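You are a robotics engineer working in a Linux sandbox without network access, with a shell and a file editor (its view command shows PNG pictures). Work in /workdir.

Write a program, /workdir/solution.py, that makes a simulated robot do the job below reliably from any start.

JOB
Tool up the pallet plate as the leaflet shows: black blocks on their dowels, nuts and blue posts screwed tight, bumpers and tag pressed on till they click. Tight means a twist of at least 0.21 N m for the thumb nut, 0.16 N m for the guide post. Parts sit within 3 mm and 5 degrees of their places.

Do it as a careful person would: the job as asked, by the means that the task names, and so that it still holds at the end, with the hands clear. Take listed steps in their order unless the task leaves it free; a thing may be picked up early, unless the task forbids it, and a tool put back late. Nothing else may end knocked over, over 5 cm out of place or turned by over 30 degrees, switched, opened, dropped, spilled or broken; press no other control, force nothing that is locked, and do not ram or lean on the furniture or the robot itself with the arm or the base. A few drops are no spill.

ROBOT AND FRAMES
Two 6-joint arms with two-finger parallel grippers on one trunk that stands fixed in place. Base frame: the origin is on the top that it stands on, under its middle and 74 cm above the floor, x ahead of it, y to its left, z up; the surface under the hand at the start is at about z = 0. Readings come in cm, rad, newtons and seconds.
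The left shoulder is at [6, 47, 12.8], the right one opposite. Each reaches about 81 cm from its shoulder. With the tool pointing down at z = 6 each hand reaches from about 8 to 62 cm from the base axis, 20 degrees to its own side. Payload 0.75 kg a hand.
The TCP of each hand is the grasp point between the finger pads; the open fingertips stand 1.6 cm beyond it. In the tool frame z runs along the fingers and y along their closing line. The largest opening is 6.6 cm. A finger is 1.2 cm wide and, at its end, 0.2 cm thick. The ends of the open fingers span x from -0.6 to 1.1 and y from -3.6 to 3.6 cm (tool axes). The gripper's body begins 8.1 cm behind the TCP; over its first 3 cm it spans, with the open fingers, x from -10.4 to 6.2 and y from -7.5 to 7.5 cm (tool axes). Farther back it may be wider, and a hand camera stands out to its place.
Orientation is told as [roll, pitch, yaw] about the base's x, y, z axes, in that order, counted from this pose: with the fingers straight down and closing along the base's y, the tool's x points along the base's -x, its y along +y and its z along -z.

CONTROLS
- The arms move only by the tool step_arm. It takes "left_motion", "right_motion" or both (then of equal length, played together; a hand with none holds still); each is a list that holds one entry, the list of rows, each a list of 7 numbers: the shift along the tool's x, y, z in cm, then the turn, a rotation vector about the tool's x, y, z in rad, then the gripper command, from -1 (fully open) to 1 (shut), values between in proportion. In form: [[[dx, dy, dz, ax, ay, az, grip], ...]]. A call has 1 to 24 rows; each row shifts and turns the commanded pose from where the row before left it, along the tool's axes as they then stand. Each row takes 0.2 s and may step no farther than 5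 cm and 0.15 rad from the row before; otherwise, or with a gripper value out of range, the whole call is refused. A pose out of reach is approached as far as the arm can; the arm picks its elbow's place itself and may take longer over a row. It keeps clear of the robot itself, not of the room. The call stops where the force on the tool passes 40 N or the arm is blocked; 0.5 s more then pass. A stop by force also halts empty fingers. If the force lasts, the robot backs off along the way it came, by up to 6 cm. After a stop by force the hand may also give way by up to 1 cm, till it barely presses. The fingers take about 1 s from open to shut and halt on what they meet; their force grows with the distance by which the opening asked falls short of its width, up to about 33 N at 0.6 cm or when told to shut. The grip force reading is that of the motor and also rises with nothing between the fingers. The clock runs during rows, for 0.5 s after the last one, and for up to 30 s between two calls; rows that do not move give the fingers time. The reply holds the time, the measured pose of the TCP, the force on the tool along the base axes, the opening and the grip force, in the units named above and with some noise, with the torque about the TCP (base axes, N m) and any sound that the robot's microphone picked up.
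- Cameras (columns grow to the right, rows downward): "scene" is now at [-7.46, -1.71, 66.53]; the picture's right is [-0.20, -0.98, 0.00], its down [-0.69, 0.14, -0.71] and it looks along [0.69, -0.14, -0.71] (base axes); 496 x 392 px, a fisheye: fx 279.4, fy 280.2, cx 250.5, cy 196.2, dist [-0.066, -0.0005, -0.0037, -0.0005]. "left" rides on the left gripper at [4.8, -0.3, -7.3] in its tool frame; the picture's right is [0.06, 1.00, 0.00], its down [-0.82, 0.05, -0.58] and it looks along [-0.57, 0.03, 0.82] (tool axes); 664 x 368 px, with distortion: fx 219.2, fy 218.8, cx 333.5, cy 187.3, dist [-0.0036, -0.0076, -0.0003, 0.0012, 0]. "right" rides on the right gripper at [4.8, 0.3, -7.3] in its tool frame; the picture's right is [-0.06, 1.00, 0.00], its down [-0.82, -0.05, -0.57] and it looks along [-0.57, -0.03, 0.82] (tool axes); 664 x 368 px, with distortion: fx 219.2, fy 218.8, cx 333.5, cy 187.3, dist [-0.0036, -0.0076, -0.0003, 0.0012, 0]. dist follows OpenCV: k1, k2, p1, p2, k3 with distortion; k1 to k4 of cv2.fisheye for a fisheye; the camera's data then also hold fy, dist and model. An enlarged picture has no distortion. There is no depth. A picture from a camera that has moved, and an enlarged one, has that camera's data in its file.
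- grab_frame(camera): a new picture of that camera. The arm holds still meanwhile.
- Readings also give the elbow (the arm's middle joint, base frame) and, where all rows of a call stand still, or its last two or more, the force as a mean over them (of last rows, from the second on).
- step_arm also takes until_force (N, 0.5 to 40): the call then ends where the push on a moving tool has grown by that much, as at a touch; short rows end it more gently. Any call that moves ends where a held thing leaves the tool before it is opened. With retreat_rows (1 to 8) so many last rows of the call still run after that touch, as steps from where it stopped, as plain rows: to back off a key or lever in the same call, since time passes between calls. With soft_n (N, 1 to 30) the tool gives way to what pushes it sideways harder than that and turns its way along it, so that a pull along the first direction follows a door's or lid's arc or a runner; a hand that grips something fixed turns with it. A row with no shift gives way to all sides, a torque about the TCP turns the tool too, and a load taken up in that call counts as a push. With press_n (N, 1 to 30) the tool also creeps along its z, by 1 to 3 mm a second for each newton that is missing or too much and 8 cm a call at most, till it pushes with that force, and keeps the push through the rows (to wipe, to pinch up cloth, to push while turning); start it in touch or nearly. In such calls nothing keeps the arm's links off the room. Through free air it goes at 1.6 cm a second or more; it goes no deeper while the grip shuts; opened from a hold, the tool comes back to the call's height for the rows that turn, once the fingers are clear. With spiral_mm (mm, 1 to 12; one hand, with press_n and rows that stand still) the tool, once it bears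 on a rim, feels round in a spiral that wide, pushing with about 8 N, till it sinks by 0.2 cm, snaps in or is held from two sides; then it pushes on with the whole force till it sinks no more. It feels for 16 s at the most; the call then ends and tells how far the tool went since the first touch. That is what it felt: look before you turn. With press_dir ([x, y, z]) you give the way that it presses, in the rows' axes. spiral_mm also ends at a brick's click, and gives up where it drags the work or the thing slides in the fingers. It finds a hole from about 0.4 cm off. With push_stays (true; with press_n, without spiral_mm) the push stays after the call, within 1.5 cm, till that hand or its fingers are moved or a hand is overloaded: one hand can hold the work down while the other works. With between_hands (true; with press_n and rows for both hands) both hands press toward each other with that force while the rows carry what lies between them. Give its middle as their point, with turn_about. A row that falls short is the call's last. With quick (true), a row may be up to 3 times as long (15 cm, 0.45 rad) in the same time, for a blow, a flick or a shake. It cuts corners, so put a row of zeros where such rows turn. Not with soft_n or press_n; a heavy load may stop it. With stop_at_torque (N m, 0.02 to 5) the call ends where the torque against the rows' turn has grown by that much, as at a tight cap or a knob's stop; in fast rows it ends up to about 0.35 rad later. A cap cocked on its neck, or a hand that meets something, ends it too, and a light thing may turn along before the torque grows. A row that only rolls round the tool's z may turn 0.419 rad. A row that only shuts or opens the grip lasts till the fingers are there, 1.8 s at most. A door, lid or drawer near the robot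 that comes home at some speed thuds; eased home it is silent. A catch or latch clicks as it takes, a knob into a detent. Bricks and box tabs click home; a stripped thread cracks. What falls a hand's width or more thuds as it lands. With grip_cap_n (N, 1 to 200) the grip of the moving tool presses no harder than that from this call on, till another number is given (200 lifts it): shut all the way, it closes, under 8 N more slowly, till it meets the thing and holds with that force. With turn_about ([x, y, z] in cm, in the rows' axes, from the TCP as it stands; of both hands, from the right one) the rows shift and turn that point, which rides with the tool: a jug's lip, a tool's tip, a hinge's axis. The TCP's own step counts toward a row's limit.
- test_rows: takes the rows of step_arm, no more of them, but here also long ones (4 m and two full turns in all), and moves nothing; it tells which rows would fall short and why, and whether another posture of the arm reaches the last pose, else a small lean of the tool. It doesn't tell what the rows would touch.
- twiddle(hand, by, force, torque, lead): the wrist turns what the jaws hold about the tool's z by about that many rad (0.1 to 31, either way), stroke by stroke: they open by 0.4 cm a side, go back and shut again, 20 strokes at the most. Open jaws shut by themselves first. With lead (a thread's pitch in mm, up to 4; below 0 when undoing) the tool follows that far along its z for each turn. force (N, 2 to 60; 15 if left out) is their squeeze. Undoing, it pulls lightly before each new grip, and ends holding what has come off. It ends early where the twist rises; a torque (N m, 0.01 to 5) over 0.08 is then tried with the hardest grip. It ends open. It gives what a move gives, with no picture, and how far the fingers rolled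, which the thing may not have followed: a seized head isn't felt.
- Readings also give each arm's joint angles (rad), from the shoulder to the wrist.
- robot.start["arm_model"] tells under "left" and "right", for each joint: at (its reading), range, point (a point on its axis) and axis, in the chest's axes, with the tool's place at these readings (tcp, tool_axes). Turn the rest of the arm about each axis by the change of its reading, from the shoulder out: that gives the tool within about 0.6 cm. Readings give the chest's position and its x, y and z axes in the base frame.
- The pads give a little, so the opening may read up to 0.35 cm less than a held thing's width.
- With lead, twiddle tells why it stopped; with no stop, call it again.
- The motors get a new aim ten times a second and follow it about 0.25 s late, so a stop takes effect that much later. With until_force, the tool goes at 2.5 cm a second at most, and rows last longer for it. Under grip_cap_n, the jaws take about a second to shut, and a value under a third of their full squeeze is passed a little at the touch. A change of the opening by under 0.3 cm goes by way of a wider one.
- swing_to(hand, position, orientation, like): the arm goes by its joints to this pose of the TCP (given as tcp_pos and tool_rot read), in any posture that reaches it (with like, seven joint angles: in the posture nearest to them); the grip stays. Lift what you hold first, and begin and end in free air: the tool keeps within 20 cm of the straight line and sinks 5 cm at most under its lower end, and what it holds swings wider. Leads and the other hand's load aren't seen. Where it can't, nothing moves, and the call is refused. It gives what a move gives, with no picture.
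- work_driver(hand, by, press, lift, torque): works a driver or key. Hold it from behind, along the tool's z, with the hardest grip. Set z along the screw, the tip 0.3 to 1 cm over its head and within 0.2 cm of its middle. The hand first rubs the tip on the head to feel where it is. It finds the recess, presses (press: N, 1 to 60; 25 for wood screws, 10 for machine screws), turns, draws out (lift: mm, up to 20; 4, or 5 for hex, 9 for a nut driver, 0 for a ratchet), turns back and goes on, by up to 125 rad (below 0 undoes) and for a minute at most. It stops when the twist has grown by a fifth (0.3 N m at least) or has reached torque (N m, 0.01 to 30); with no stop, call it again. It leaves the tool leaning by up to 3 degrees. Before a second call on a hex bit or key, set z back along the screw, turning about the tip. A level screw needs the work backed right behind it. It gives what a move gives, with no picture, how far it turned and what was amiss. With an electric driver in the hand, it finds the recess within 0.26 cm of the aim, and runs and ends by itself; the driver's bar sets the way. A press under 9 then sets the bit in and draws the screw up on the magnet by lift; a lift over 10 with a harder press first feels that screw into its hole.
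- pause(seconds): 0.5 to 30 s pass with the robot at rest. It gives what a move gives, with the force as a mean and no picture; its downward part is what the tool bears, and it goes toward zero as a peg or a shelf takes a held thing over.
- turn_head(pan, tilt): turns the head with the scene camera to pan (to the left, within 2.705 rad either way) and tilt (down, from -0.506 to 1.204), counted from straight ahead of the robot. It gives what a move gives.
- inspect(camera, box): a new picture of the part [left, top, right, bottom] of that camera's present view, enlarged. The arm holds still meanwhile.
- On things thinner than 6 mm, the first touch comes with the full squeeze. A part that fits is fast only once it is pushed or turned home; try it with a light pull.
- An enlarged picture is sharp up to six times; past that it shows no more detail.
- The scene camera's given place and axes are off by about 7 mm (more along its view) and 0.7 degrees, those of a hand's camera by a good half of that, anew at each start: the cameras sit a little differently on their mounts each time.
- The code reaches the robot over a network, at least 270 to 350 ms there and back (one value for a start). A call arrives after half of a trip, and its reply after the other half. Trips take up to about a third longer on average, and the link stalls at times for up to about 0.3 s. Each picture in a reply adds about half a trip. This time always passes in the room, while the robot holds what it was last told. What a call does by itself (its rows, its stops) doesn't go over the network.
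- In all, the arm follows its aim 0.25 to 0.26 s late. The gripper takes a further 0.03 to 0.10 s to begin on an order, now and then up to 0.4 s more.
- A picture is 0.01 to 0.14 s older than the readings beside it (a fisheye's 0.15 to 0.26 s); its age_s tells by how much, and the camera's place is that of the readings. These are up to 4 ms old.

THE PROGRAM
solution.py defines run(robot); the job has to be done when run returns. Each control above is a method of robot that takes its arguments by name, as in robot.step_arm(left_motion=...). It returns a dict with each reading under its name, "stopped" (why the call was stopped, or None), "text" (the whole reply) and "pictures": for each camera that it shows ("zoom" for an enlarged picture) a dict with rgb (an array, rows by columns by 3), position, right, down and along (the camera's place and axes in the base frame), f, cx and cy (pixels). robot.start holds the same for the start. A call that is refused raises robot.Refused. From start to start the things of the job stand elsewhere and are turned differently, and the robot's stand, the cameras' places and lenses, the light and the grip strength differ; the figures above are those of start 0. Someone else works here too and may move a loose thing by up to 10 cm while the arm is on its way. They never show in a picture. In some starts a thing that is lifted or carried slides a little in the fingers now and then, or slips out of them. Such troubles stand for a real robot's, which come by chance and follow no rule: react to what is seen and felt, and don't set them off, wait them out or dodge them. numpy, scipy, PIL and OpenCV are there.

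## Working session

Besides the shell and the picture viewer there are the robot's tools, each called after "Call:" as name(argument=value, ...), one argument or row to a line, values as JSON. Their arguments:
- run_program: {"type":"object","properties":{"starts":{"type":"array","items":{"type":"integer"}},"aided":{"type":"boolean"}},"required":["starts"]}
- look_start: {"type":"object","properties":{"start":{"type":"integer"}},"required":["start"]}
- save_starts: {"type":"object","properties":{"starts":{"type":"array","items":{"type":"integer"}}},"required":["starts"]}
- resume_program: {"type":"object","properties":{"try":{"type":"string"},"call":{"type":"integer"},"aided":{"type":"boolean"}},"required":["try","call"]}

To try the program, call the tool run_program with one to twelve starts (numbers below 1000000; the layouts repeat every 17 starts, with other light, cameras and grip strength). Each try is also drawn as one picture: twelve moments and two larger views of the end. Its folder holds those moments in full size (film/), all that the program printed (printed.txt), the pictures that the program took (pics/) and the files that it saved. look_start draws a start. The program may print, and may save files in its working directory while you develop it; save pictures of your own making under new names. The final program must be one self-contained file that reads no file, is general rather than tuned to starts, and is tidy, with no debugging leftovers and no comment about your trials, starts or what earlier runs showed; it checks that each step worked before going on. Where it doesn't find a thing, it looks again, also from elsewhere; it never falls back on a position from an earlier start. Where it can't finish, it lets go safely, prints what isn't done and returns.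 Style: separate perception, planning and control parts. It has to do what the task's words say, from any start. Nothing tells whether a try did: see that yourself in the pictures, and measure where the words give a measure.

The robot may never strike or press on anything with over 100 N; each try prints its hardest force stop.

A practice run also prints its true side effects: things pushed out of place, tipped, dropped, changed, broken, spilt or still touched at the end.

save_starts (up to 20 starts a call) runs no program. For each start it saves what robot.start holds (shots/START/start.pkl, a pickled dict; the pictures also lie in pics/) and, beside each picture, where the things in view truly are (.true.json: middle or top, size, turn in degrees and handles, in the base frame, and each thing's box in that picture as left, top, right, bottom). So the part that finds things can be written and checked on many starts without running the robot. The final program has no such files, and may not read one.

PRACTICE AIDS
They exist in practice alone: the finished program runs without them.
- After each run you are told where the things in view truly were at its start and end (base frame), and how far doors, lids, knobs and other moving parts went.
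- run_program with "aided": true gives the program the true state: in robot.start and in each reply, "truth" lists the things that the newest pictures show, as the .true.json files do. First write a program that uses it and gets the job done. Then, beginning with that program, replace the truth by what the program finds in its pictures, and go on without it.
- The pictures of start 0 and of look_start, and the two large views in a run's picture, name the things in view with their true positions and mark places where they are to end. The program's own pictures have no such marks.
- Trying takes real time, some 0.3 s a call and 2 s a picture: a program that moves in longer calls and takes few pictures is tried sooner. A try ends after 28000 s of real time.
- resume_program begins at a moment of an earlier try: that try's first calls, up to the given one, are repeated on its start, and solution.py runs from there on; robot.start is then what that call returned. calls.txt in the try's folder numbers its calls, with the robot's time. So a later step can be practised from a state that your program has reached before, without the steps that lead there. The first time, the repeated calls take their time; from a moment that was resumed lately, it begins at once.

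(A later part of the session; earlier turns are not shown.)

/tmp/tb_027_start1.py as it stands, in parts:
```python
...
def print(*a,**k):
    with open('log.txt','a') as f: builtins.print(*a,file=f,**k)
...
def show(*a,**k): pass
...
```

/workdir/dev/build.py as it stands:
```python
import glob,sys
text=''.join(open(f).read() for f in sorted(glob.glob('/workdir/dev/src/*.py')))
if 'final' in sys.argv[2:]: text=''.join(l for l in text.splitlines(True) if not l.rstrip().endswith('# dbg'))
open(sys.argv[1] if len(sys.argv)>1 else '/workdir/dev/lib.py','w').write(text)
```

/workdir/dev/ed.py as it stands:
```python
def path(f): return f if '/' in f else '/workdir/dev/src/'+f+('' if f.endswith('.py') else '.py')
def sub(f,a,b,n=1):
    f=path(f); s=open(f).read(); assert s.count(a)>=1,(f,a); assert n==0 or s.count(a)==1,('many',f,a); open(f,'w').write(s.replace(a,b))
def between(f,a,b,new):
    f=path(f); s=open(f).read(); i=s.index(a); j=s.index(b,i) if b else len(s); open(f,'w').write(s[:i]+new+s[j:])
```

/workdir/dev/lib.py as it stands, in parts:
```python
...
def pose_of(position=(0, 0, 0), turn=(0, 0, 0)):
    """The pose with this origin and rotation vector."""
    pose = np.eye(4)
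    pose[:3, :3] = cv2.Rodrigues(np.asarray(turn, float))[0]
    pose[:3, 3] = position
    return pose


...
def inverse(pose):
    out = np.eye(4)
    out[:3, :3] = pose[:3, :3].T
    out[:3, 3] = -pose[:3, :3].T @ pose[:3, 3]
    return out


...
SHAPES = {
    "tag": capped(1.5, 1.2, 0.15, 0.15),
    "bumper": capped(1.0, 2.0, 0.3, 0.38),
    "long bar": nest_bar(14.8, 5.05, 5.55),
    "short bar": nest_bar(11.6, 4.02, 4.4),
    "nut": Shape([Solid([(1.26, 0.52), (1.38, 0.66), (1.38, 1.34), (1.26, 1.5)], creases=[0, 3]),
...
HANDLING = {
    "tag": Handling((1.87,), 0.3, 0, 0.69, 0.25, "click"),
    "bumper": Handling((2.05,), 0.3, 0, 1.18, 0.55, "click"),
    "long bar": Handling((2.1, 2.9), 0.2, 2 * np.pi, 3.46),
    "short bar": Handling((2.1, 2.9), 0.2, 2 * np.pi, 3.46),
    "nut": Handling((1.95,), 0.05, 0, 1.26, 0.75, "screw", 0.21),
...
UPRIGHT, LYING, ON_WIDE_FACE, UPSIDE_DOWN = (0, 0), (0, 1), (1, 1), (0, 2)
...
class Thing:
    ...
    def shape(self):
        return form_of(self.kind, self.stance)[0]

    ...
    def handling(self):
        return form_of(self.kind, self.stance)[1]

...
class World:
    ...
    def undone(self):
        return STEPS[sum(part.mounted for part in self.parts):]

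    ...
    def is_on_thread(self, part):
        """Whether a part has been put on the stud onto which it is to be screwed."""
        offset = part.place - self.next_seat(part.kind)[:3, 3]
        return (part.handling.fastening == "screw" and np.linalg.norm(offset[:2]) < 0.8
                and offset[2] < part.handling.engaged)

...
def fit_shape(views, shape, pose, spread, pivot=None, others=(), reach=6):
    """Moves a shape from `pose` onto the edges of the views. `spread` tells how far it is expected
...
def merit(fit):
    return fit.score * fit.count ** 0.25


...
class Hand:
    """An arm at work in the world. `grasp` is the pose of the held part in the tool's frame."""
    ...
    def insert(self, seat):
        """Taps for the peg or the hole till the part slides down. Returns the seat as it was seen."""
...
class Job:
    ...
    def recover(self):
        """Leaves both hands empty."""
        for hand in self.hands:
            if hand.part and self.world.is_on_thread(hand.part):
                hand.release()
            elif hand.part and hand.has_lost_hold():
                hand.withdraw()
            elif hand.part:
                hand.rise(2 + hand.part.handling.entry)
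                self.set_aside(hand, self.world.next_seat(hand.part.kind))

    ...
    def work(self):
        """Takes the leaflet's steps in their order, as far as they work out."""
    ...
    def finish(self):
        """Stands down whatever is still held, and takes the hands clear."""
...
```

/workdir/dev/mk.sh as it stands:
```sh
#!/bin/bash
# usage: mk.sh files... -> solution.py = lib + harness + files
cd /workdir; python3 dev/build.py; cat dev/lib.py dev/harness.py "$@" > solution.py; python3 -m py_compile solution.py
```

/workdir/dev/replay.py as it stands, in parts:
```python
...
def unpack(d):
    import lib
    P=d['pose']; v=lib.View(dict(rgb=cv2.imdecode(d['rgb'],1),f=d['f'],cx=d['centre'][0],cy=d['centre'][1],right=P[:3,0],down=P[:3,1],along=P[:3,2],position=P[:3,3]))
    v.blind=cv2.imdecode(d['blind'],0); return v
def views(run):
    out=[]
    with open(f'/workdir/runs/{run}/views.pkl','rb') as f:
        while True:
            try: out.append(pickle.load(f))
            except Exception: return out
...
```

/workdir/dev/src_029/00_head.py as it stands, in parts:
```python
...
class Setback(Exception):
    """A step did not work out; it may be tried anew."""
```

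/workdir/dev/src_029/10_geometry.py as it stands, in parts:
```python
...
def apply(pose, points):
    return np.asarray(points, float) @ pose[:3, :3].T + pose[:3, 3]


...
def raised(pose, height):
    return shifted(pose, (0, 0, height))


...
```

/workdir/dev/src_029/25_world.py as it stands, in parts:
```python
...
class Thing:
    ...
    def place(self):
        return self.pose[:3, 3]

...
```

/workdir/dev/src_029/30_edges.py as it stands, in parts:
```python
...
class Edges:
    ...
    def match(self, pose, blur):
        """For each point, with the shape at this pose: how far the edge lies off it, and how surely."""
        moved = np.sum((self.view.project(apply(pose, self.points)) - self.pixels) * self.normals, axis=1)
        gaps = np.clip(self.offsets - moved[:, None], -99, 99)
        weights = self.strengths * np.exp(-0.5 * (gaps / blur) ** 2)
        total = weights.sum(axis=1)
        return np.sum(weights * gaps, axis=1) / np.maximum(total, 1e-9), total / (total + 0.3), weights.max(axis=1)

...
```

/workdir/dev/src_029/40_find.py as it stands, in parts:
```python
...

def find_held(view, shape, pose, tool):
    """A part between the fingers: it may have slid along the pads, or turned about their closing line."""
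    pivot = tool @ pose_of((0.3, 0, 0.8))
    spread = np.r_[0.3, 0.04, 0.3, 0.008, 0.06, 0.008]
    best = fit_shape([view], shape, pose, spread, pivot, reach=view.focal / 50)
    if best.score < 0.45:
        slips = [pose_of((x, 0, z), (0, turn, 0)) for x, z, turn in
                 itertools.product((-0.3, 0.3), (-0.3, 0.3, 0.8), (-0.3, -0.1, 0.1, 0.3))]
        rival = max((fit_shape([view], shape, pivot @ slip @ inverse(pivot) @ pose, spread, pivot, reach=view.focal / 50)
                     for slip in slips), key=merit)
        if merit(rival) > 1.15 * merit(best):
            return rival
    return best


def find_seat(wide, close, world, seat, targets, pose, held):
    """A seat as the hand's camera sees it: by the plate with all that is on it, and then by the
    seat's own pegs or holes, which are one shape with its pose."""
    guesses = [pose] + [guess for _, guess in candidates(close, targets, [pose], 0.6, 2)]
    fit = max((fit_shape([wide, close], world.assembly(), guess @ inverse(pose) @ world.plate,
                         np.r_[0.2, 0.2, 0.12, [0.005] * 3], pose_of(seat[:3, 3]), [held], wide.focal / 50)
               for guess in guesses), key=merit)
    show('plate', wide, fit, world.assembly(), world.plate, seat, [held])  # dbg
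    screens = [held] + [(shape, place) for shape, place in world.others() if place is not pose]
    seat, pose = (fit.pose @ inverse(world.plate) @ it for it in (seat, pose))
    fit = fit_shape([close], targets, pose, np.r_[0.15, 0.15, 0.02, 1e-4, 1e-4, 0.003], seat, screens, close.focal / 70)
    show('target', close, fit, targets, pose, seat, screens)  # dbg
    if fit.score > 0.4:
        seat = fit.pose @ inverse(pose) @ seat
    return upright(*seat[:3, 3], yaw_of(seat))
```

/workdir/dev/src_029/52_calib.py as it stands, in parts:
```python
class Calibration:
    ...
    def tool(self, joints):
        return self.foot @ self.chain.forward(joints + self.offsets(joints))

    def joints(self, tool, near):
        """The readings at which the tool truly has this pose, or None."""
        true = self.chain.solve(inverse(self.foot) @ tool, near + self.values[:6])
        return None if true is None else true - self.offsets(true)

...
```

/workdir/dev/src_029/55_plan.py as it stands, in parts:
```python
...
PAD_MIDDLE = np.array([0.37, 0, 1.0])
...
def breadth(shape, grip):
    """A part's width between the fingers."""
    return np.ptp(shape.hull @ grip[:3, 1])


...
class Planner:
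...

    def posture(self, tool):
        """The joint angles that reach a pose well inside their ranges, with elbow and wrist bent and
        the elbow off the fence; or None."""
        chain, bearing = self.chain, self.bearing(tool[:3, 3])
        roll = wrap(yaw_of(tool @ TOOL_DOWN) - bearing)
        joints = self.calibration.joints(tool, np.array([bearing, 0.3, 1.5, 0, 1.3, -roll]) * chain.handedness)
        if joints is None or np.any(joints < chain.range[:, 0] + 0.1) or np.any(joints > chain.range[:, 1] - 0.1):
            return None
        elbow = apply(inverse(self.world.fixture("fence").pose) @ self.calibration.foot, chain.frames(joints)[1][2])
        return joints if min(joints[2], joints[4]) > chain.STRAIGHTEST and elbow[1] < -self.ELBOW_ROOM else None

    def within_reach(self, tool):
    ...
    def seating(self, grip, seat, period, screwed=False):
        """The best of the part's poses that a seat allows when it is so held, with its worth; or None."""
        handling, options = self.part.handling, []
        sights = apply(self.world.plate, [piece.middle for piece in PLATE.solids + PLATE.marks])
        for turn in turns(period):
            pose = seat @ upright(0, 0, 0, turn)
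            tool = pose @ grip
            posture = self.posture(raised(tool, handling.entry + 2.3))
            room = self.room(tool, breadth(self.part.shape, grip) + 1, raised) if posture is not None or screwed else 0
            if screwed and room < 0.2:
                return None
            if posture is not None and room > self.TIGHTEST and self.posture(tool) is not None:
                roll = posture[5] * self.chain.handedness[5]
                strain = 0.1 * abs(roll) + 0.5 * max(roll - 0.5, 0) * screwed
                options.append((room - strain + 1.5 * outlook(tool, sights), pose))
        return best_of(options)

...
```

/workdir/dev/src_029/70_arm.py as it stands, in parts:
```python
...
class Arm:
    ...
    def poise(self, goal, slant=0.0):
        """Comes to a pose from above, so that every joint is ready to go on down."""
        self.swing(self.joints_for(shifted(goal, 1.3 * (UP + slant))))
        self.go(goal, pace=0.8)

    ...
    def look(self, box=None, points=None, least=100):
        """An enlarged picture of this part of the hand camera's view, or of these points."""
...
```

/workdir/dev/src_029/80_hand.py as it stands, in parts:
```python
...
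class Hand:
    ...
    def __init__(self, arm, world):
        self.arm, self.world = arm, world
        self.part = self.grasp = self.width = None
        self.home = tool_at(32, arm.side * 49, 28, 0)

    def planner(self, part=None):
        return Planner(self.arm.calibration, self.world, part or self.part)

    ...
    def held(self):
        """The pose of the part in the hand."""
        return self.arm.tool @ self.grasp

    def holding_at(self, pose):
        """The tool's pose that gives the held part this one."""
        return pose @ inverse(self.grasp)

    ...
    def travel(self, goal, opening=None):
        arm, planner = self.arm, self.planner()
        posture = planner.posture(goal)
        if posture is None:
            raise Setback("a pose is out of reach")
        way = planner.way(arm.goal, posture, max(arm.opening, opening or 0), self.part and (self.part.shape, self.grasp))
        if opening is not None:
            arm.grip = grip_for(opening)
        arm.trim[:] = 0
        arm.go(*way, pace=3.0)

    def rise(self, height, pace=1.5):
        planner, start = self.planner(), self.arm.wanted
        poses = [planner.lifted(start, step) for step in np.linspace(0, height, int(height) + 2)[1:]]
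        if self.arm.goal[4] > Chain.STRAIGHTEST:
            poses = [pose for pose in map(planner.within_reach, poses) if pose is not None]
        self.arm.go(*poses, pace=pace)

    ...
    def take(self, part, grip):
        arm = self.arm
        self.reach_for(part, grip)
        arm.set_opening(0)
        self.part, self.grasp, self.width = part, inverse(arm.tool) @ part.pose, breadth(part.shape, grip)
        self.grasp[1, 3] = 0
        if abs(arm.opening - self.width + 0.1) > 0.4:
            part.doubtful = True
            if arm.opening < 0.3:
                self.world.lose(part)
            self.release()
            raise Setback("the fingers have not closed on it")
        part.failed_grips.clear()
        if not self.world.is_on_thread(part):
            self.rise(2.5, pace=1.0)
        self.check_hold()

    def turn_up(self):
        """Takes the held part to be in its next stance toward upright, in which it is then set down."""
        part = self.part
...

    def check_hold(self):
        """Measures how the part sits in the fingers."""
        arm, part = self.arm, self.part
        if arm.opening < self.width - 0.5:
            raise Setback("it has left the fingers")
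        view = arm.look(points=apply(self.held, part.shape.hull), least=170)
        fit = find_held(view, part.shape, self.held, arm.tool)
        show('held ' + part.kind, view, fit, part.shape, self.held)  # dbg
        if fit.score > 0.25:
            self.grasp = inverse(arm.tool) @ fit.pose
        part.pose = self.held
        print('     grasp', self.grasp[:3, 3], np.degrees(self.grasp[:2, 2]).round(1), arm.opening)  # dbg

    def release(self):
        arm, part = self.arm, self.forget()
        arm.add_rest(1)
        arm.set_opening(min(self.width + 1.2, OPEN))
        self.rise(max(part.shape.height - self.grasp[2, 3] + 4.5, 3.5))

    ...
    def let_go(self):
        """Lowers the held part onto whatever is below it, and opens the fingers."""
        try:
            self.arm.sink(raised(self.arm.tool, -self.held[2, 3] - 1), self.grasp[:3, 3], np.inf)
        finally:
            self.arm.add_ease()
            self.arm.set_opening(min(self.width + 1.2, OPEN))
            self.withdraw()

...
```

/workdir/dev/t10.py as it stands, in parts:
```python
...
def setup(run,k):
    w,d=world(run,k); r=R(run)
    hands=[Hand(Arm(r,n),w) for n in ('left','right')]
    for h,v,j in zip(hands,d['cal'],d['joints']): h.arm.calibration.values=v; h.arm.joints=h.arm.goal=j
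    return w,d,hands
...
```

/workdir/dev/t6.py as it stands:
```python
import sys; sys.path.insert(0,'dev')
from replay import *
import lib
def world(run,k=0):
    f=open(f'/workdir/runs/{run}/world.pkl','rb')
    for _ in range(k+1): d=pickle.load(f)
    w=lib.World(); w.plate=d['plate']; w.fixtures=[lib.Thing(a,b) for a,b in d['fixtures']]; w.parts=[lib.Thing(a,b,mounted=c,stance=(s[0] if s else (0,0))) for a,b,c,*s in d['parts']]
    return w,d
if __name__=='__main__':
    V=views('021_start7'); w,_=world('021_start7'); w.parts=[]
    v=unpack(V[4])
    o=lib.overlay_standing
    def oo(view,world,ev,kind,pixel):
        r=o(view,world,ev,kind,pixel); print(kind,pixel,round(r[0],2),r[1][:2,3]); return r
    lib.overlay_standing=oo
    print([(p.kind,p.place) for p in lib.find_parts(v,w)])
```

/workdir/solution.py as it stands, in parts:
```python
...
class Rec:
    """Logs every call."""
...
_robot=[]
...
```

```bash
cd /workdir; cat > dev/t22.py <<'E'
import sys; sys.path.insert(0,'dev')
from t10 import *
import lib,collections,time
lib.show=lambda *a,**k:None
def find_held2(view, shape, pose, tool):
    pivot = tool @ pose_of((0.3, 0, 0.8))
    spread = np.r_[0.3, 0.04, 0.3, 0.008, 0.06, 0.008]
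    best = fit_shape([view], shape, pose, spread, pivot, reach=view.focal / 50)
    if best.score < 0.58:
        slips = list(itertools.product((-0.3, 0.3), (-0.3, 0.3, 0.8), (-0.3, -0.1, 0.1, 0.3)))
        slips += itertools.product([0], np.arange(-0.5, 0.25 * shape.height, 0.16), [0])
        poses = (pivot @ pose_of((x, 0, z), (0, turn, 0)) @ inverse(pivot) @ pose for x, z, turn in slips)
        rival = max((fit_shape([view], shape, guess, spread, pivot, reach=view.focal / 50) for guess in poses), key=merit)
        if merit(rival) > 1.15 * merit(best):
            return rival
    return best
for run in sys.argv[2:]:
    w,d,hands=setup(run,0); V=[v for v in views(run) if v['name'].startswith('held')]
    for v in V:
        kind=v['name'][5:]
        if kind not in sys.argv[1].split(',') and sys.argv[1]!='all': continue
        if v['score']>0.58: continue
        view=unpack(v)
        h=min(hands,key=lambda h:abs((inverse(view.pose@inverse(h.arm.calibration.mount))@v['fit'])[1,3])); tool=view.pose@inverse(h.arm.calibration.mount)
        t=time.time(); fit=find_held2(view,SHAPES[kind],v['guess'],tool)
        a,b=inverse(tool)@v['fit'],inverse(tool)@fit.pose
        print(run,kind,'%.2f -> %.2f'%(v['score'],fit.score),'foot',((b[:3,3]-a[:3,3])*10).round(1),'tilt',np.degrees(b[:2,2]-a[:2,2]).round(1),'%.1fs'%(time.time()-t),flush=True)
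E
python3 dev/build.py; timeout 550 python3 dev/t22.py "post,tall block" 029_start2 029_start29 029_start21 029_start38 027_start2
```

```text
029_start2 tall block 0.45 -> 0.45 foot [ 0.  0. -0.] tilt [ 0. -0.] 1.4s
029_start2 tall block 0.47 -> 0.47 foot [-0.  0. -0.] tilt [ 0. -0.] 1.4s
029_start2 post 0.46 -> 0.75 foot [ 0.3  0.  -2.2] tilt [-0.1  0.1] 1.1s
029_start2 post 0.44 -> 0.73 foot [ 0.1  0.1 -2.2] tilt [0.3 0. ] 0.9s
029_start2 post 0.42 -> 0.75 foot [ 0.2  0.  -2.5] tilt [0.4 0.2] 1.1s
029_start2 post 0.34 -> 0.66 foot [ 1.   0.  -2.5] tilt [-0.9  0.1] 0.9s
029_start29 tall block 0.28 -> 0.51 foot [ 9.5  0.9 22.3] tilt [-6.9 -0.3] 1.2s
029_start29 tall block 0.17 -> 0.17 foot [-0.  0.  0.] tilt [-0.  0.] 0.9s
029_start21 tall block 0.45 -> 0.45 foot [ 0. -0.  0.] tilt [0. 0.] 1.0s
029_start21 tall block 0.40 -> 0.40 foot [-0. -0.  0.] tilt [0. 0.] 1.2s
029_start21 tall block 0.45 -> 0.45 foot [-0.  0.  0.] tilt [-0. -0.] 1.0s
029_start21 post 0.46 -> 0.80 foot [ 0.4 -0.1 -2.6] tilt [0.  0.2] 0.9s
029_start21 post 0.55 -> 0.80 foot [ 0.5 -0.  -2.6] tilt [-0.6  0.1] 0.8s
029_start21 post 0.53 -> 0.79 foot [ 0.5 -0.  -3.1] tilt [-0.3  0. ] 0.8s
029_start21 post 0.46 -> 0.81 foot [ 0.3 -0.1 -2.7] tilt [-0.2  0.2] 0.9s
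029_start21 post 0.51 -> 0.78 foot [ 0.5 -0.  -2.9] tilt [-0.4  0.1] 0.9s
029_start21 post 0.53 -> 0.81 foot [ 0.5  0.  -2.8] tilt [-0.5  0. ] 0.9s
029_start21 post 0.42 -> 0.68 foot [ 0.1 -0.  -1.5] tilt [0.1 0. ] 0.7s
029_start38 tall block 0.52 -> 0.52 foot [ 0.  0. -0.] tilt [-0. -0.] 1.0s
029_start38 tall block 0.50 -> 0.50 foot [-0.  0. -0.] tilt [0. 0.] 1.0s
029_start38 tall block 0.49 -> 0.49 foot [-0.  0.  0.] tilt [0. 0.] 1.2s
029_start38 tall block 0.50 -> 0.50 foot [ 0. -0. -0.] tilt [-0.  0.] 1.3s
029_start38 tall block 0.52 -> 0.52 foot [-0.  0.  0.] tilt [ 0. -0.] 1.3s
029_start38 post 0.36 -> 0.76 foot [ 0.4  0.1 -1.8] tilt [-0.1 -0.3] 1.0s
027_start2 tall block 0.22 -> 0.23 foot [ 8.4 -0.8 31. ] tilt [-6.8 -0. ] 1.3s
027_start2 tall block 0.24 -> 0.24 foot [-0. -0.  0.] tilt [-0.  0.] 1.4s
027_start2 post 0.44 -> 0.72 foot [ 0.2  0.  -1.9] tilt [0.1 0.1] 0.9s
```

```bash
cd /workdir; cat > dev/t23.py <<'E'
import re,glob,numpy as np
for f in sorted(glob.glob('runs/02[1379]_*/log.txt')):
    on=False;out=[];sc=None
    for l in open(f):
        if l.startswith('=='): on=l.startswith('== post'); out.append('|') if on else 0
        m=re.match(r' +#(\d+) held (.*?) score ([\d.]+)',l)
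        if m: sc=m[3]
        m=re.match(r' +tap .* at \[(.*)\]',l)
        if m and on: out.append('%s:%s'%(sc,m[1].split()[2]))
        m=re.match(r' +tight at \[(.*)\]',l)
        if m and on: out.append('T%s:%s'%(sc,m[1].split()[2]))
    print(f.split('/')[1],*out)
E
python3 dev/t23.py
```

```text
021_start1 | 0.52:4.4 | 0.83:13.9 0.83:5.1
021_start10 | 0.78:5. | 0.73:14. 0.72:4.7
021_start11 | 0.50:3.6 | 0.81:14.3 0.80:5.5
021_start12 | 0.86:5.7 | 0.79:4.9
021_start13 | 0.48:1.6 | 0.81:5.3
021_start14 | 0.45:3.2 | 0.80:5.3
021_start4
021_start5 | 0.49:4.4 | 0.85:5.6
021_start6 | 0.48:6.3 | 0.79:5.6
021_start7 | 0.46:3.7 | 0.81:4.9
021_start8 | 0.49:2.3 | 0.78:13.8 0.74:4.9
021_start9
023_start34 | 0.78:5.5 | 0.77:4.9
023_start35
023_start36 | 0.83:5.3 | 0.79:5.1
023_start37 | 0.83:5.9 | 0.82:3.4
023_start38
023_start39 | 0.53:2.6 | 0.80:5.2
023_start40 | 0.82:6.2 | 0.71:5.3
023_start41 | 0.52:3.3 | 0.79:4.9
023_start43 | 0.82:5.6 | 0.79:5.5
023_start45 | 0.56:2.8 | 0.80:13.9 0.81:14.4 0.79:5.2
023_start49 | 0.83:5.3 | 0.84:5.7
023_start50
027_start0
027_start1
027_start11
027_start12 | 0.84:6.2 | 0.79:5.1
027_start16 | 0.85:5.9 | 0.80:13.9 0.80:4.8
027_start2
027_start38
027_start5
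027_start8 | 0.80:5.6 | 0.75:4.4
027_start9
029_start1 | 0.56:3. T0.86:1.1 | 0.80:5.7 T0.77:0.6
029_start2 | 0.42:3.1 T0.34:-1.7 | 0.72:4.7 T0.81:-0.4
029_start21 | 0.53:3.1 T0.84:0.1 | 0.74:5.5 T0.73:0.3
029_start25 | 0.82:6.1 T0.74:1.2 | 0.75:4.8 T0.75:-0.3
029_start28 | 0.78:5.6 T0.78:0.8 | 0.79:5.5 T0.81:0.1
029_start29
029_start38 | 0.87:13.8 0.84:13.5 0.85:5.5 T0.76:0.5 | 0.77:5.4 T0.74:0.6
029_start4 | 0.83:14.5 0.83:5.6 T0.74:1. | 0.78:5.3 T0.76:0.5
029_start5 | 0.49:4.3 T0.77:0.6 | 0.84:5.6 T0.74:0.7
029_start9
```

```bash
cd /workdir; sed -i 's/0\.58/0.6/g' dev/t22.py; sed -i "s/        print(run,kind,'%.2f -> %.2f'/        N[kind]+=1\n        if abs(fit.score-v['score'])>0.02: print(run,kind,'%.2f -> %.2f'/; s/^for run in sys.argv\[2:\]:/N=collections.Counter()\nfor run in sys.argv[2:]:/" dev/t22.py; echo "print(N)" >> dev/t22.py
(timeout 560 python3 dev/t22.py "tag,bumper,nut,pin,low block,long bar,short bar,tall block" 029_start1 029_start2 029_start4 029_start5 029_start25 029_start28 023_start41 023_start35 023_start34 023_start36 023_start37 023_start39 > /tmp/a.txt 2>&1 &  timeout 560 python3 dev/t22.py "tag,bumper,nut,pin,low block,long bar,short bar,tall block" 029_start21 029_start38 027_start11 027_start1 027_start16 027_start8 027_start12 023_start40 023_start43 023_start45 023_start49 023_start50 > /tmp/b.txt 2>&1; wait); cat /tmp/a.txt /tmp/b.txt | cut -c1-150
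```

```text
029_start1 bumper 0.49 -> 0.55 foot [1.2 0.  0.5] tilt [-5.  0.] 1.4s
029_start1 bumper 0.49 -> 0.53 foot [2.1 0.1 0.2] tilt [-6.3 -0.2] 1.5s
029_start1 nut 0.53 -> 0.31 foot [-0.4 -1.  -1.9] tilt [-6.5 -0.1] 1.7s
029_start1 nut 0.52 -> 0.22 foot [ 5.2 -0.8  6.8] tilt [-6.  0.] 1.6s
029_start1 nut 0.48 -> 0.22 foot [-2.2 -0.4 -5.3] tilt [11.8  0.1] 1.7s
029_start4 bumper 0.49 -> 0.58 foot [ 1.3 -0.   0.6] tilt [-5.3  0.1] 1.4s
029_start25 bumper 0.50 -> 0.62 foot [-0.   0.   0.3] tilt [-1.4  0.1] 1.6s
029_start25 bumper 0.53 -> 0.63 foot [-0.7  0.2  2.1] tilt [-2.2 -0.3] 2.0s
029_start25 bumper 0.49 -> 0.56 foot [-0.7  0.2  2.2] tilt [-2.2 -0.2] 1.5s
023_start41 bumper 0.51 -> 0.58 foot [ 0.8 -0.   0.1] tilt [-3.2  0.1] 1.1s
023_start35 nut 0.54 -> 0.58 foot [-0.2  0.1 -0.7] tilt [ 1.7 -0.3] 1.7s
023_start35 nut 0.53 -> 0.62 foot [-0.1  0.1  0.3] tilt [-0.  -0.2] 0.1s
023_start35 nut 0.41 -> 0.50 foot [ 1.4 -0.1 -1.5] tilt [-2.3  0.3] 1.6s
023_start35 nut 0.48 -> 0.50 foot [ 0.5  0.1 -0.4] tilt [-0.9 -0.2] 1.6s
023_start34 nut 0.53 -> 0.58 foot [ 0.6  0.  -0.5] tilt [-1.  -0.1] 1.7s
023_start36 bumper 0.53 -> 0.65 foot [-0.8  0.1  2.3] tilt [-2.3  0. ] 1.9s
023_start36 bumper 0.48 -> 0.59 foot [-0.8  0.   2.1] tilt [-0.7 -0. ] 1.6s
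023_start37 bumper 0.53 -> 0.64 foot [-0.7  0.1  2.3] tilt [-2.3 -0.2] 1.4s
023_start37 bumper 0.54 -> 0.69 foot [-0.   0.   0.3] tilt [-1.3  0.1] 1.3s
023_start39 bumper 0.49 -> 0.54 foot [-4.1  0.   8.5] tilt [20.5 -0.2] 1.4s
023_start39 nut 0.53 -> 0.47 foot [ 0.4 -0.  -0.4] tilt [-0.6  0.1] 1.6s
023_start39 nut 0.58 -> 0.54 foot [ 0.5  0.  -0.5] tilt [-0.8 -0.1] 1.6s
023_start39 nut 0.51 -> 0.58 foot [ 1.4 -0.1 -0.8] tilt [-3.1  0.1] 1.6s
023_start39 nut 0.52 -> 0.50 foot [ 1.   0.  -0.5] tilt [-2.9  0. ] 1.7s
023_start39 nut 0.60 -> 0.65 foot [ 0.7  0.  -0.8] tilt [-1. -0.] 0.1s
Counter({'bumper': 127, 'nut': 36, 'tall block': 36, 'pin': 23, 'low block': 4})
029_start38 bumper 0.52 -> 0.60 foot [-0.8  0.2  2.3] tilt [-2.1 -0.2] 1.3s
029_start38 bumper 0.53 -> 0.67 foot [-0.   0.   0.3] tilt [-1.4  0.1] 1.5s
029_start38 bumper 0.51 -> 0.59 foot [0.  0.  0.2] tilt [-1.5  0.1] 1.2s
027_start11 pin 0.43 -> 0.28 foot [-9.7  0.2 20.5] tilt [ 6.3 -0.6] 2.3s
027_start1 bumper 0.51 -> 0.56 foot [ 0.3 -0.   1.4] tilt [-3.8  0.6] 1.7s
027_start1 pin 0.49 -> 0.23 foot [ 4.8 -0.  -5. ] tilt [-17.3   0.1] 2.3s
027_start1 pin 0.47 -> 0.19 foot [-9.4  0.1  6.7] tilt [20.8  0. ] 1.9s
027_start1 pin 0.56 -> 0.19 foot [ 2.2 -0.7  1.8] tilt [0.2 0.1] 3.0s
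027_start16 pin 0.57 -> 0.22 foot [-0.4  0.4  4.4] tilt [-7.   0.3] 1.7s
027_start8 pin 0.58 -> 0.24 foot [ 0.9  0.2 11.5] tilt [-0.5  0.4] 3.0s
023_start40 bumper 0.53 -> 0.64 foot [ 0.5  0.1 -1.4] tilt [-0.7 -0.1] 1.5s
023_start40 bumper 0.49 -> 0.61 foot [-0.7 -0.1  2.2] tilt [-2.1  0.1] 1.5s
023_start49 bumper 0.55 -> 0.61 foot [-0.2  0.   0.8] tilt [-1.5 -0.1] 1.4s
023_start49 bumper 0.54 -> 0.67 foot [ 0.  -0.   0.2] tilt [-1.4  0. ] 1.2s
023_start49 nut 0.60 -> 0.54 foot [ 0.7  0.  -0.7] tilt [-1.1 -0. ] 1.6s
023_start50 bumper 0.46 -> 0.55 foot [ 2.5 -0.  -0.1] tilt [-7.6  0.1] 1.3s
023_start50 nut 0.50 -> 0.55 foot [ 0.4  0.  -0.4] tilt [-0.7 -0.1] 1.4s
Counter({'bumper': 123, 'nut': 35, 'tall block': 33, 'pin': 32, 'low block': 6})
```

```bash
cd /workdir; grep -n "STRAIGHTEST" dev/src/50_kin.py; cat > /tmp/e.py <<'E'
import sys; sys.path.insert(0,'dev')
from ed import *
between('40_find','def find_held(','def find_seat(','''def find_held(view, shape, pose, tool):
    """A part between the fingers: it may have slid along the pads, or turned about their closing line.
    The top of a tall one is so near the camera that it takes many guesses to catch its edge."""
    pivot = tool @ pose_of((0.3, 0, 0.8))

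    def fitted(x, z, turn):
        guess = pivot @ pose_of((x, 0, z), (0, turn, 0)) @ inverse(pivot) @ pose
        return fit_shape([view], shape, guess, np.r_[0.3, 0.04, 0.3, 0.008, 0.06, 0.008], pivot, reach=view.focal / 50)

    first, slips = fitted(0, 0, 0), []
    if first.score < 0.45:
        slips += itertools.product((-0.3, 0.3), (-0.3, 0.3, 0.8), (-0.3, -0.1, 0.1, 0.3))
    if first.score < 0.6 and shape.height > 8:
        slips += itertools.product([0], np.arange(-0.5, shape.height / 4, 0.16), [0])
    return max([first] + [fitted(*slip) for slip in slips], key=lambda fit: merit(fit) * (1.15 if fit is first else 1))


''')
sub('55_plan','''    def posture(self, tool):
        """The joint angles that reach a pose well inside their ranges, with elbow and wrist bent and
        the elbow off the fence; or None."""''','''    def posture(self, tool, slack=0.0):
        """The joint angles that reach a pose well inside their ranges, with elbow and wrist bent and
        the elbow off the fence; or None. `slack` is the angle by which these bounds may be passed."""''')
sub('55_plan','''        if joints is None or np.any(joints < chain.range[:, 0] + 0.1) or np.any(joints > chain.range[:, 1] - 0.1):
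            return None
''','''        if joints is None or np.minimum(joints - chain.range[:, 0], chain.range[:, 1] - joints).min() < 0.1 - slack:
            return None
''')
sub('55_plan','''        return joints if min(joints[2], joints[4]) > chain.STRAIGHTEST and elbow[1] < -self.ELBOW_ROOM else None
''','''        bent = min(joints[2], joints[4]) > chain.STRAIGHTEST - slack
        return joints if bent and -elbow[1] > self.ELBOW_ROOM - 14 * slack else None
''')
sub('55_plan','''            room = self.room(tool, breadth(self.part.shape, grip) + 1, raised) if posture is not None or screwed else 0
            if screwed and room < 0.2:
                return None
''','''            if posture is None and not screwed:
                continue
            room = self.room(raised(tool, 0.3 * screwed), breadth(self.part.shape, grip) + 1, raised)
            if screwed and room < 0.2:
                return None
''')
sub('80_hand','posture = planner.posture(goal)\n','posture = planner.posture(goal, slack=0.07)\n')
sub('80_hand','''            self.rise(2.5, pace=1.0)
        self.check_hold()
''','''            self.rise(2.5, pace=1.0)
        if not self.measure_hold():
            self.let_go()
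            raise Setback("it has slipped in the fingers")
''')
between('80_hand','    def check_hold(self):','    def release(self):','''    def measure_hold(self):
        """Measures how the part sits in the fingers. Tells whether that is about as it was believed."""
        arm, part, believed = self.arm, self.part, self.held
        if arm.opening < self.width - 0.5:
            raise Setback("it has left the fingers")
        view = arm.look(points=apply(believed, part.shape.hull), least=170)
        fit = find_held(view, part.shape, believed, arm.tool)
        show('held ' + part.kind, view, fit, part.shape, believed)  # dbg
        if fit.score > 0.3:
            self.grasp = inverse(arm.tool) @ fit.pose
        part.pose = self.held
        print('     grasp', self.grasp[:3, 3], np.degrees(self.grasp[:2, 2]).round(1), arm.opening)  # dbg
        return fit.score > 0.3 and believed[2, 3] - part.place[2] < 1.2

    def check_hold(self):
        """A part that has slipped is from then on taken to hang as low as the fingers could hold it."""
        if not self.measure_hold():
            above_pads = apply(self.held, self.part.shape.hull)[:, 2].max() - apply(self.arm.tool, PAD_MIDDLE)[2]
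            self.grasp = inverse(self.arm.tool) @ raised(self.held, -above_pads)
            self.part.slipped = True
            raise Setback("it has slipped in the fingers")

''')
E
python3 /tmp/e.py; sed -n 1,30p dev/ed.py
```

```text
11:    STRAIGHTEST = 0.5
def path(f): return f if '/' in f else '/workdir/dev/src/'+f+('' if f.endswith('.py') else '.py')
def sub(f,a,b,n=1):
    f=path(f); s=open(f).read(); assert s.count(a)>=1,(f,a); assert n==0 or s.count(a)==1,('many',f,a); open(f,'w').write(s.replace(a,b))
def between(f,a,b,new):
    f=path(f); s=open(f).read(); i=s.index(a); j=s.index(b,i) if b else len(s); open(f,'w').write(s[:i]+new+s[j:])
```

```bash
cd /workdir; cat > /tmp/e.py <<'E'
import sys; sys.path.insert(0,'dev')
from ed import *
between('80_hand','    def measure_hold(self):','    def release(self):','''    def measure_hold(self):
        """Measures how the part sits in the fingers. It has slipped if it has sunk far or cannot be made out."""
        arm, part, believed = self.arm, self.part, self.held
        if arm.opening < self.width - 0.5:
            raise Setback("it has left the fingers")
        view = arm.look(points=apply(believed, part.shape.hull), least=170)
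        fit = find_held(view, part.shape, believed, arm.tool)
        show('held ' + part.kind, view, fit, part.shape, believed)  # dbg
        if fit.score > 0.3:
            self.grasp = inverse(arm.tool) @ fit.pose
        part.pose = self.held
        self.slipped |= fit.score <= 0.3 or part.place[2] < believed[2, 3] - 1.2
        print('     grasp', self.grasp[:3, 3], np.degrees(self.grasp[:2, 2]).round(1), arm.opening)  # dbg

    def check_hold(self):
        """A part that has slipped is taken to hang as low as the fingers could still hold it."""
        self.measure_hold()
        if self.slipped:
            above_pads = apply(self.held, self.part.shape.hull)[:, 2].max() - apply(self.arm.tool, PAD_MIDDLE)[2]
            self.grasp = inverse(self.arm.tool) @ raised(self.held, -above_pads)
            raise Setback("it has slipped in the fingers")

''')
sub('80_hand','''        if not self.measure_hold():
            self.let_go()
''','''        self.measure_hold()
        if self.slipped:
            self.let_go()
''')
sub('80_hand','''        self.grasp[1, 3] = 0
''','''        self.grasp[1, 3], self.slipped = 0, False
''')
sub('80_hand','''        self.part = self.grasp = self.width = None
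''','''        self.part = self.grasp = self.width = None
        self.slipped = False
''')
sub('80_hand','''        self.check_hold()
        arm.poise(self.holding_at(raised(pose, 0.9)))
''','''        self.measure_hold()
        if self.slipped:
            return self.let_go()
        arm.poise(self.holding_at(raised(pose, 0.9)))
''')
sub('80_hand','''raised(self.arm.tool, -self.held[2, 3] - 1)''','''raised(self.arm.tool, 0.8 - self.arm.tool[2, 3])''')
E
python3 /tmp/e.py; cat dev/e14.py; cat dev/e17.py; grep -n "check_hold\|measure_hold" dev/src/*.py
```

```text
# drop experiment: the job's own loop, with a part let go on the way to its seat now and then
class Dropper:
    def __init__(s,job,g): s.job=job; s.g=g; s.due=False
_mount=Hand.mount
def mount(h,seat):
    D=_robot[2]
    if D.due:
        D.due=False; arm=h.arm; part=h.part; pl=h.planner(); g=D.g
        m=pl.mounting(inverse(h.grasp),seat)[1]
        goal=h.holding_at(raised(m,part.handling.entry+2.2))
        path=paced([arm.wanted,*pl.way(arm.goal,pl.posture(goal),arm.opening,(part.shape,h.grasp))],3.0)
        k=int(g.integers(1,len(path)-1)); arm.add_path(path[:k]); arm.grip=grip_for(min(h.width+1.5,OPEN)); arm.add_path(path[k:k+1]); arm.add_rest(3); arm.run()
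        arm.set_opening(0); print('DROP',part.kind,'from',h.held[:3,3].round(1))
        h.check_hold()
    if D.skip(h.part.kind):
        part=h.part; pl=h.planner()
        print('FETCHED',part.kind,h.arm.reply['t'])
        _robot[1].set_aside(h,seat); part.mounted=True; return
    return _mount(h,seat)
Hand.mount=mount
def run(robot):
    robot=Rec(robot); _robot.append(robot); c0=_time.process_time()
    g=np.random.default_rng(int(abs(robot.start['right_tcp_pos'][0]*1000+robot.start['left_tcp_pos'][1]*777)))
    job=Job(robot); _robot.append(job); w=job.world; D=Dropper(job,g); _robot.append(D); D.skip=lambda k:False
    job.persist(job.prepare,2); dump(job)
    kinds=list(g.permutation(['tag','bumper','nut','nut','pin','pin','low block','low block','post','post','tall block','long bar'])[:4])
    print('will drop',kinds)
    for kind,place in STEPS:
        seat=w.plate@place; print('==',kind,seat[:3,3],'t',robot.t); dump(job)
        if kind in kinds: kinds.remove(kind); D.due=True
        if not job.persist(lambda: job.fetch(kind,seat).mount(seat),job.TRIES): break
    job.finish()
    print('UNDONE',[k for k,_ in w.undone()],'t',robot.t,'cpu',round(_time.process_time()-c0))
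# the job's own loop, with a setback raised now and then between two strokes of screwing
_regrip=Hand.regrip; _count=[0]
def regrip(h):
    _count[0]+=1
    if _count[0] in _robot[2]:
        print('INDUCED'); raise Setback('induced')
    return _regrip(h)
Hand.regrip=regrip
def run(robot):
    robot=Rec(robot); _robot.append(robot); c0=_time.process_time()
    g=np.random.default_rng(int(abs(robot.start['right_tcp_pos'][0]*1000+robot.start['left_tcp_pos'][1]*777)))
    try:
        job=Job(robot); _robot.append(job); _robot.append(list(g.integers(1,30,1)) if g.random()<0.6 else [])
        job.work(); job.finish(); undone=job.world.undone(); print('UNDONE',[k for k,_ in undone],'t',robot.t,'cpu',round(_time.process_time()-c0))
    except Exception: print(traceback.format_exc())
dev/src/80_hand.py:165:        self.measure_hold()
dev/src/80_hand.py:194:    def measure_hold(self):
dev/src/80_hand.py:208:    def check_hold(self):
dev/src/80_hand.py:210:        self.measure_hold()
dev/src/80_hand.py:226:        self.measure_hold()
dev/src/80_hand.py:277:        self.check_hold()
dev/src/80_hand.py:296:            self.check_hold()
dev/src/80_hand.py:299:                self.check_hold()
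dev/src/80_hand.py:366:                self.check_hold()
```

```bash
cd /workdir; cat > /tmp/e.py <<'E'
import sys; sys.path.insert(0,'dev')
from ed import *
between('80_hand','    def check_hold(self):','    def release(self):','''    def check_hold(self):
        self.measure_hold()
        if self.slipped:
            raise Setback("it has slipped in the fingers")

    def lift_off(self):
        """Takes the held part up again. One that has slipped is taken to hang as low as the fingers could hold it."""
        self.rise(2 + self.part.handling.entry)
        if self.slipped:
            above_pads = apply(self.held, self.part.shape.hull)[:, 2].max() - apply(self.arm.tool, PAD_MIDDLE)[2]
            self.grasp = inverse(self.arm.tool) @ raised(self.held, -above_pads)

''')
sub('80_hand','''                self.check_hold()
                print('   tight at''','''                self.measure_hold()
                print('   tight at''')
sub('90_job','hand.rise(2 + hand.part.handling.entry)','hand.lift_off()')
E
python3 /tmp/e.py
cat > dev/e18.py <<'E'
# the job's own loop, with slides staged by gripping higher than believed
_take=Hand.take; _measure=Hand.measure_hold; _todo={}; _pending=[]
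def take(h,part,grip):
    if _todo.get(part.kind) and part.stance==UPRIGHT and not h.world.is_on_thread(part):
        d,when=_todo[part.kind].pop(); d=min(d,part.shape.height+0.55-grip[2,3])
        print('STAGED',part.kind,round(d,2),when)
        if when==0: _pending.append(d)
        _take(h,part,raised(grip,d))
        if when==1: h.grasp=inverse(h.arm.tool)@raised(h.held,d)
    else: _take(h,part,grip)
def measure(h):
    if _pending: h.grasp=inverse(h.arm.tool)@raised(h.held,_pending.pop())
    return _measure(h)
Hand.take=take; Hand.measure_hold=measure
def run(robot):
    robot=Rec(robot); _robot.append(robot); c0=_time.process_time()
    g=np.random.default_rng(int(abs(robot.start['right_tcp_pos'][0]*1000+robot.start['left_tcp_pos'][1]*777)))
    for kind,n,lo,hi in (('tall block',1,0.6,3),('post',2,0.6,4.5),('low block',1,0.5,1.5),('pin',1,0.5,1.5),('long bar',1,0.4,1)):
        _todo[kind]=[(g.uniform(lo,hi),int(g.integers(2))) for _ in range(n)]
    try:
        job=Job(robot); _robot.append(job)
        job.work(); job.finish(); undone=job.world.undone(); print('UNDONE',[k for k,_ in undone],'t',robot.t,'cpu',round(_time.process_time()-c0))
    except Exception: print(traceback.format_exc())
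E
dev/mk.sh dev/e18.py; python3 -c "import ast;ast.parse(open('solution.py').read())"; python3 - <<'E'
import sys; sys.path.insert(0,'/workdir/dev')
from lib import *
for k in HANDLING: print(k,round(SHAPES[k].height,2),HANDLING[k].holds)
E
```

```text
tag 1.2 (1.87,)
bumper 2.0 (2.05,)
long bar 2.2 (2.1, 2.9)
short bar 2.2 (2.1, 2.9)
nut 1.5 (1.95,)
pin 4.4 (3.3,)
low block 3.6 (2.4, 3.0)
tall block 9.6 (7.2, 8.6)
post 13.7 (8.6, 12.0)
```

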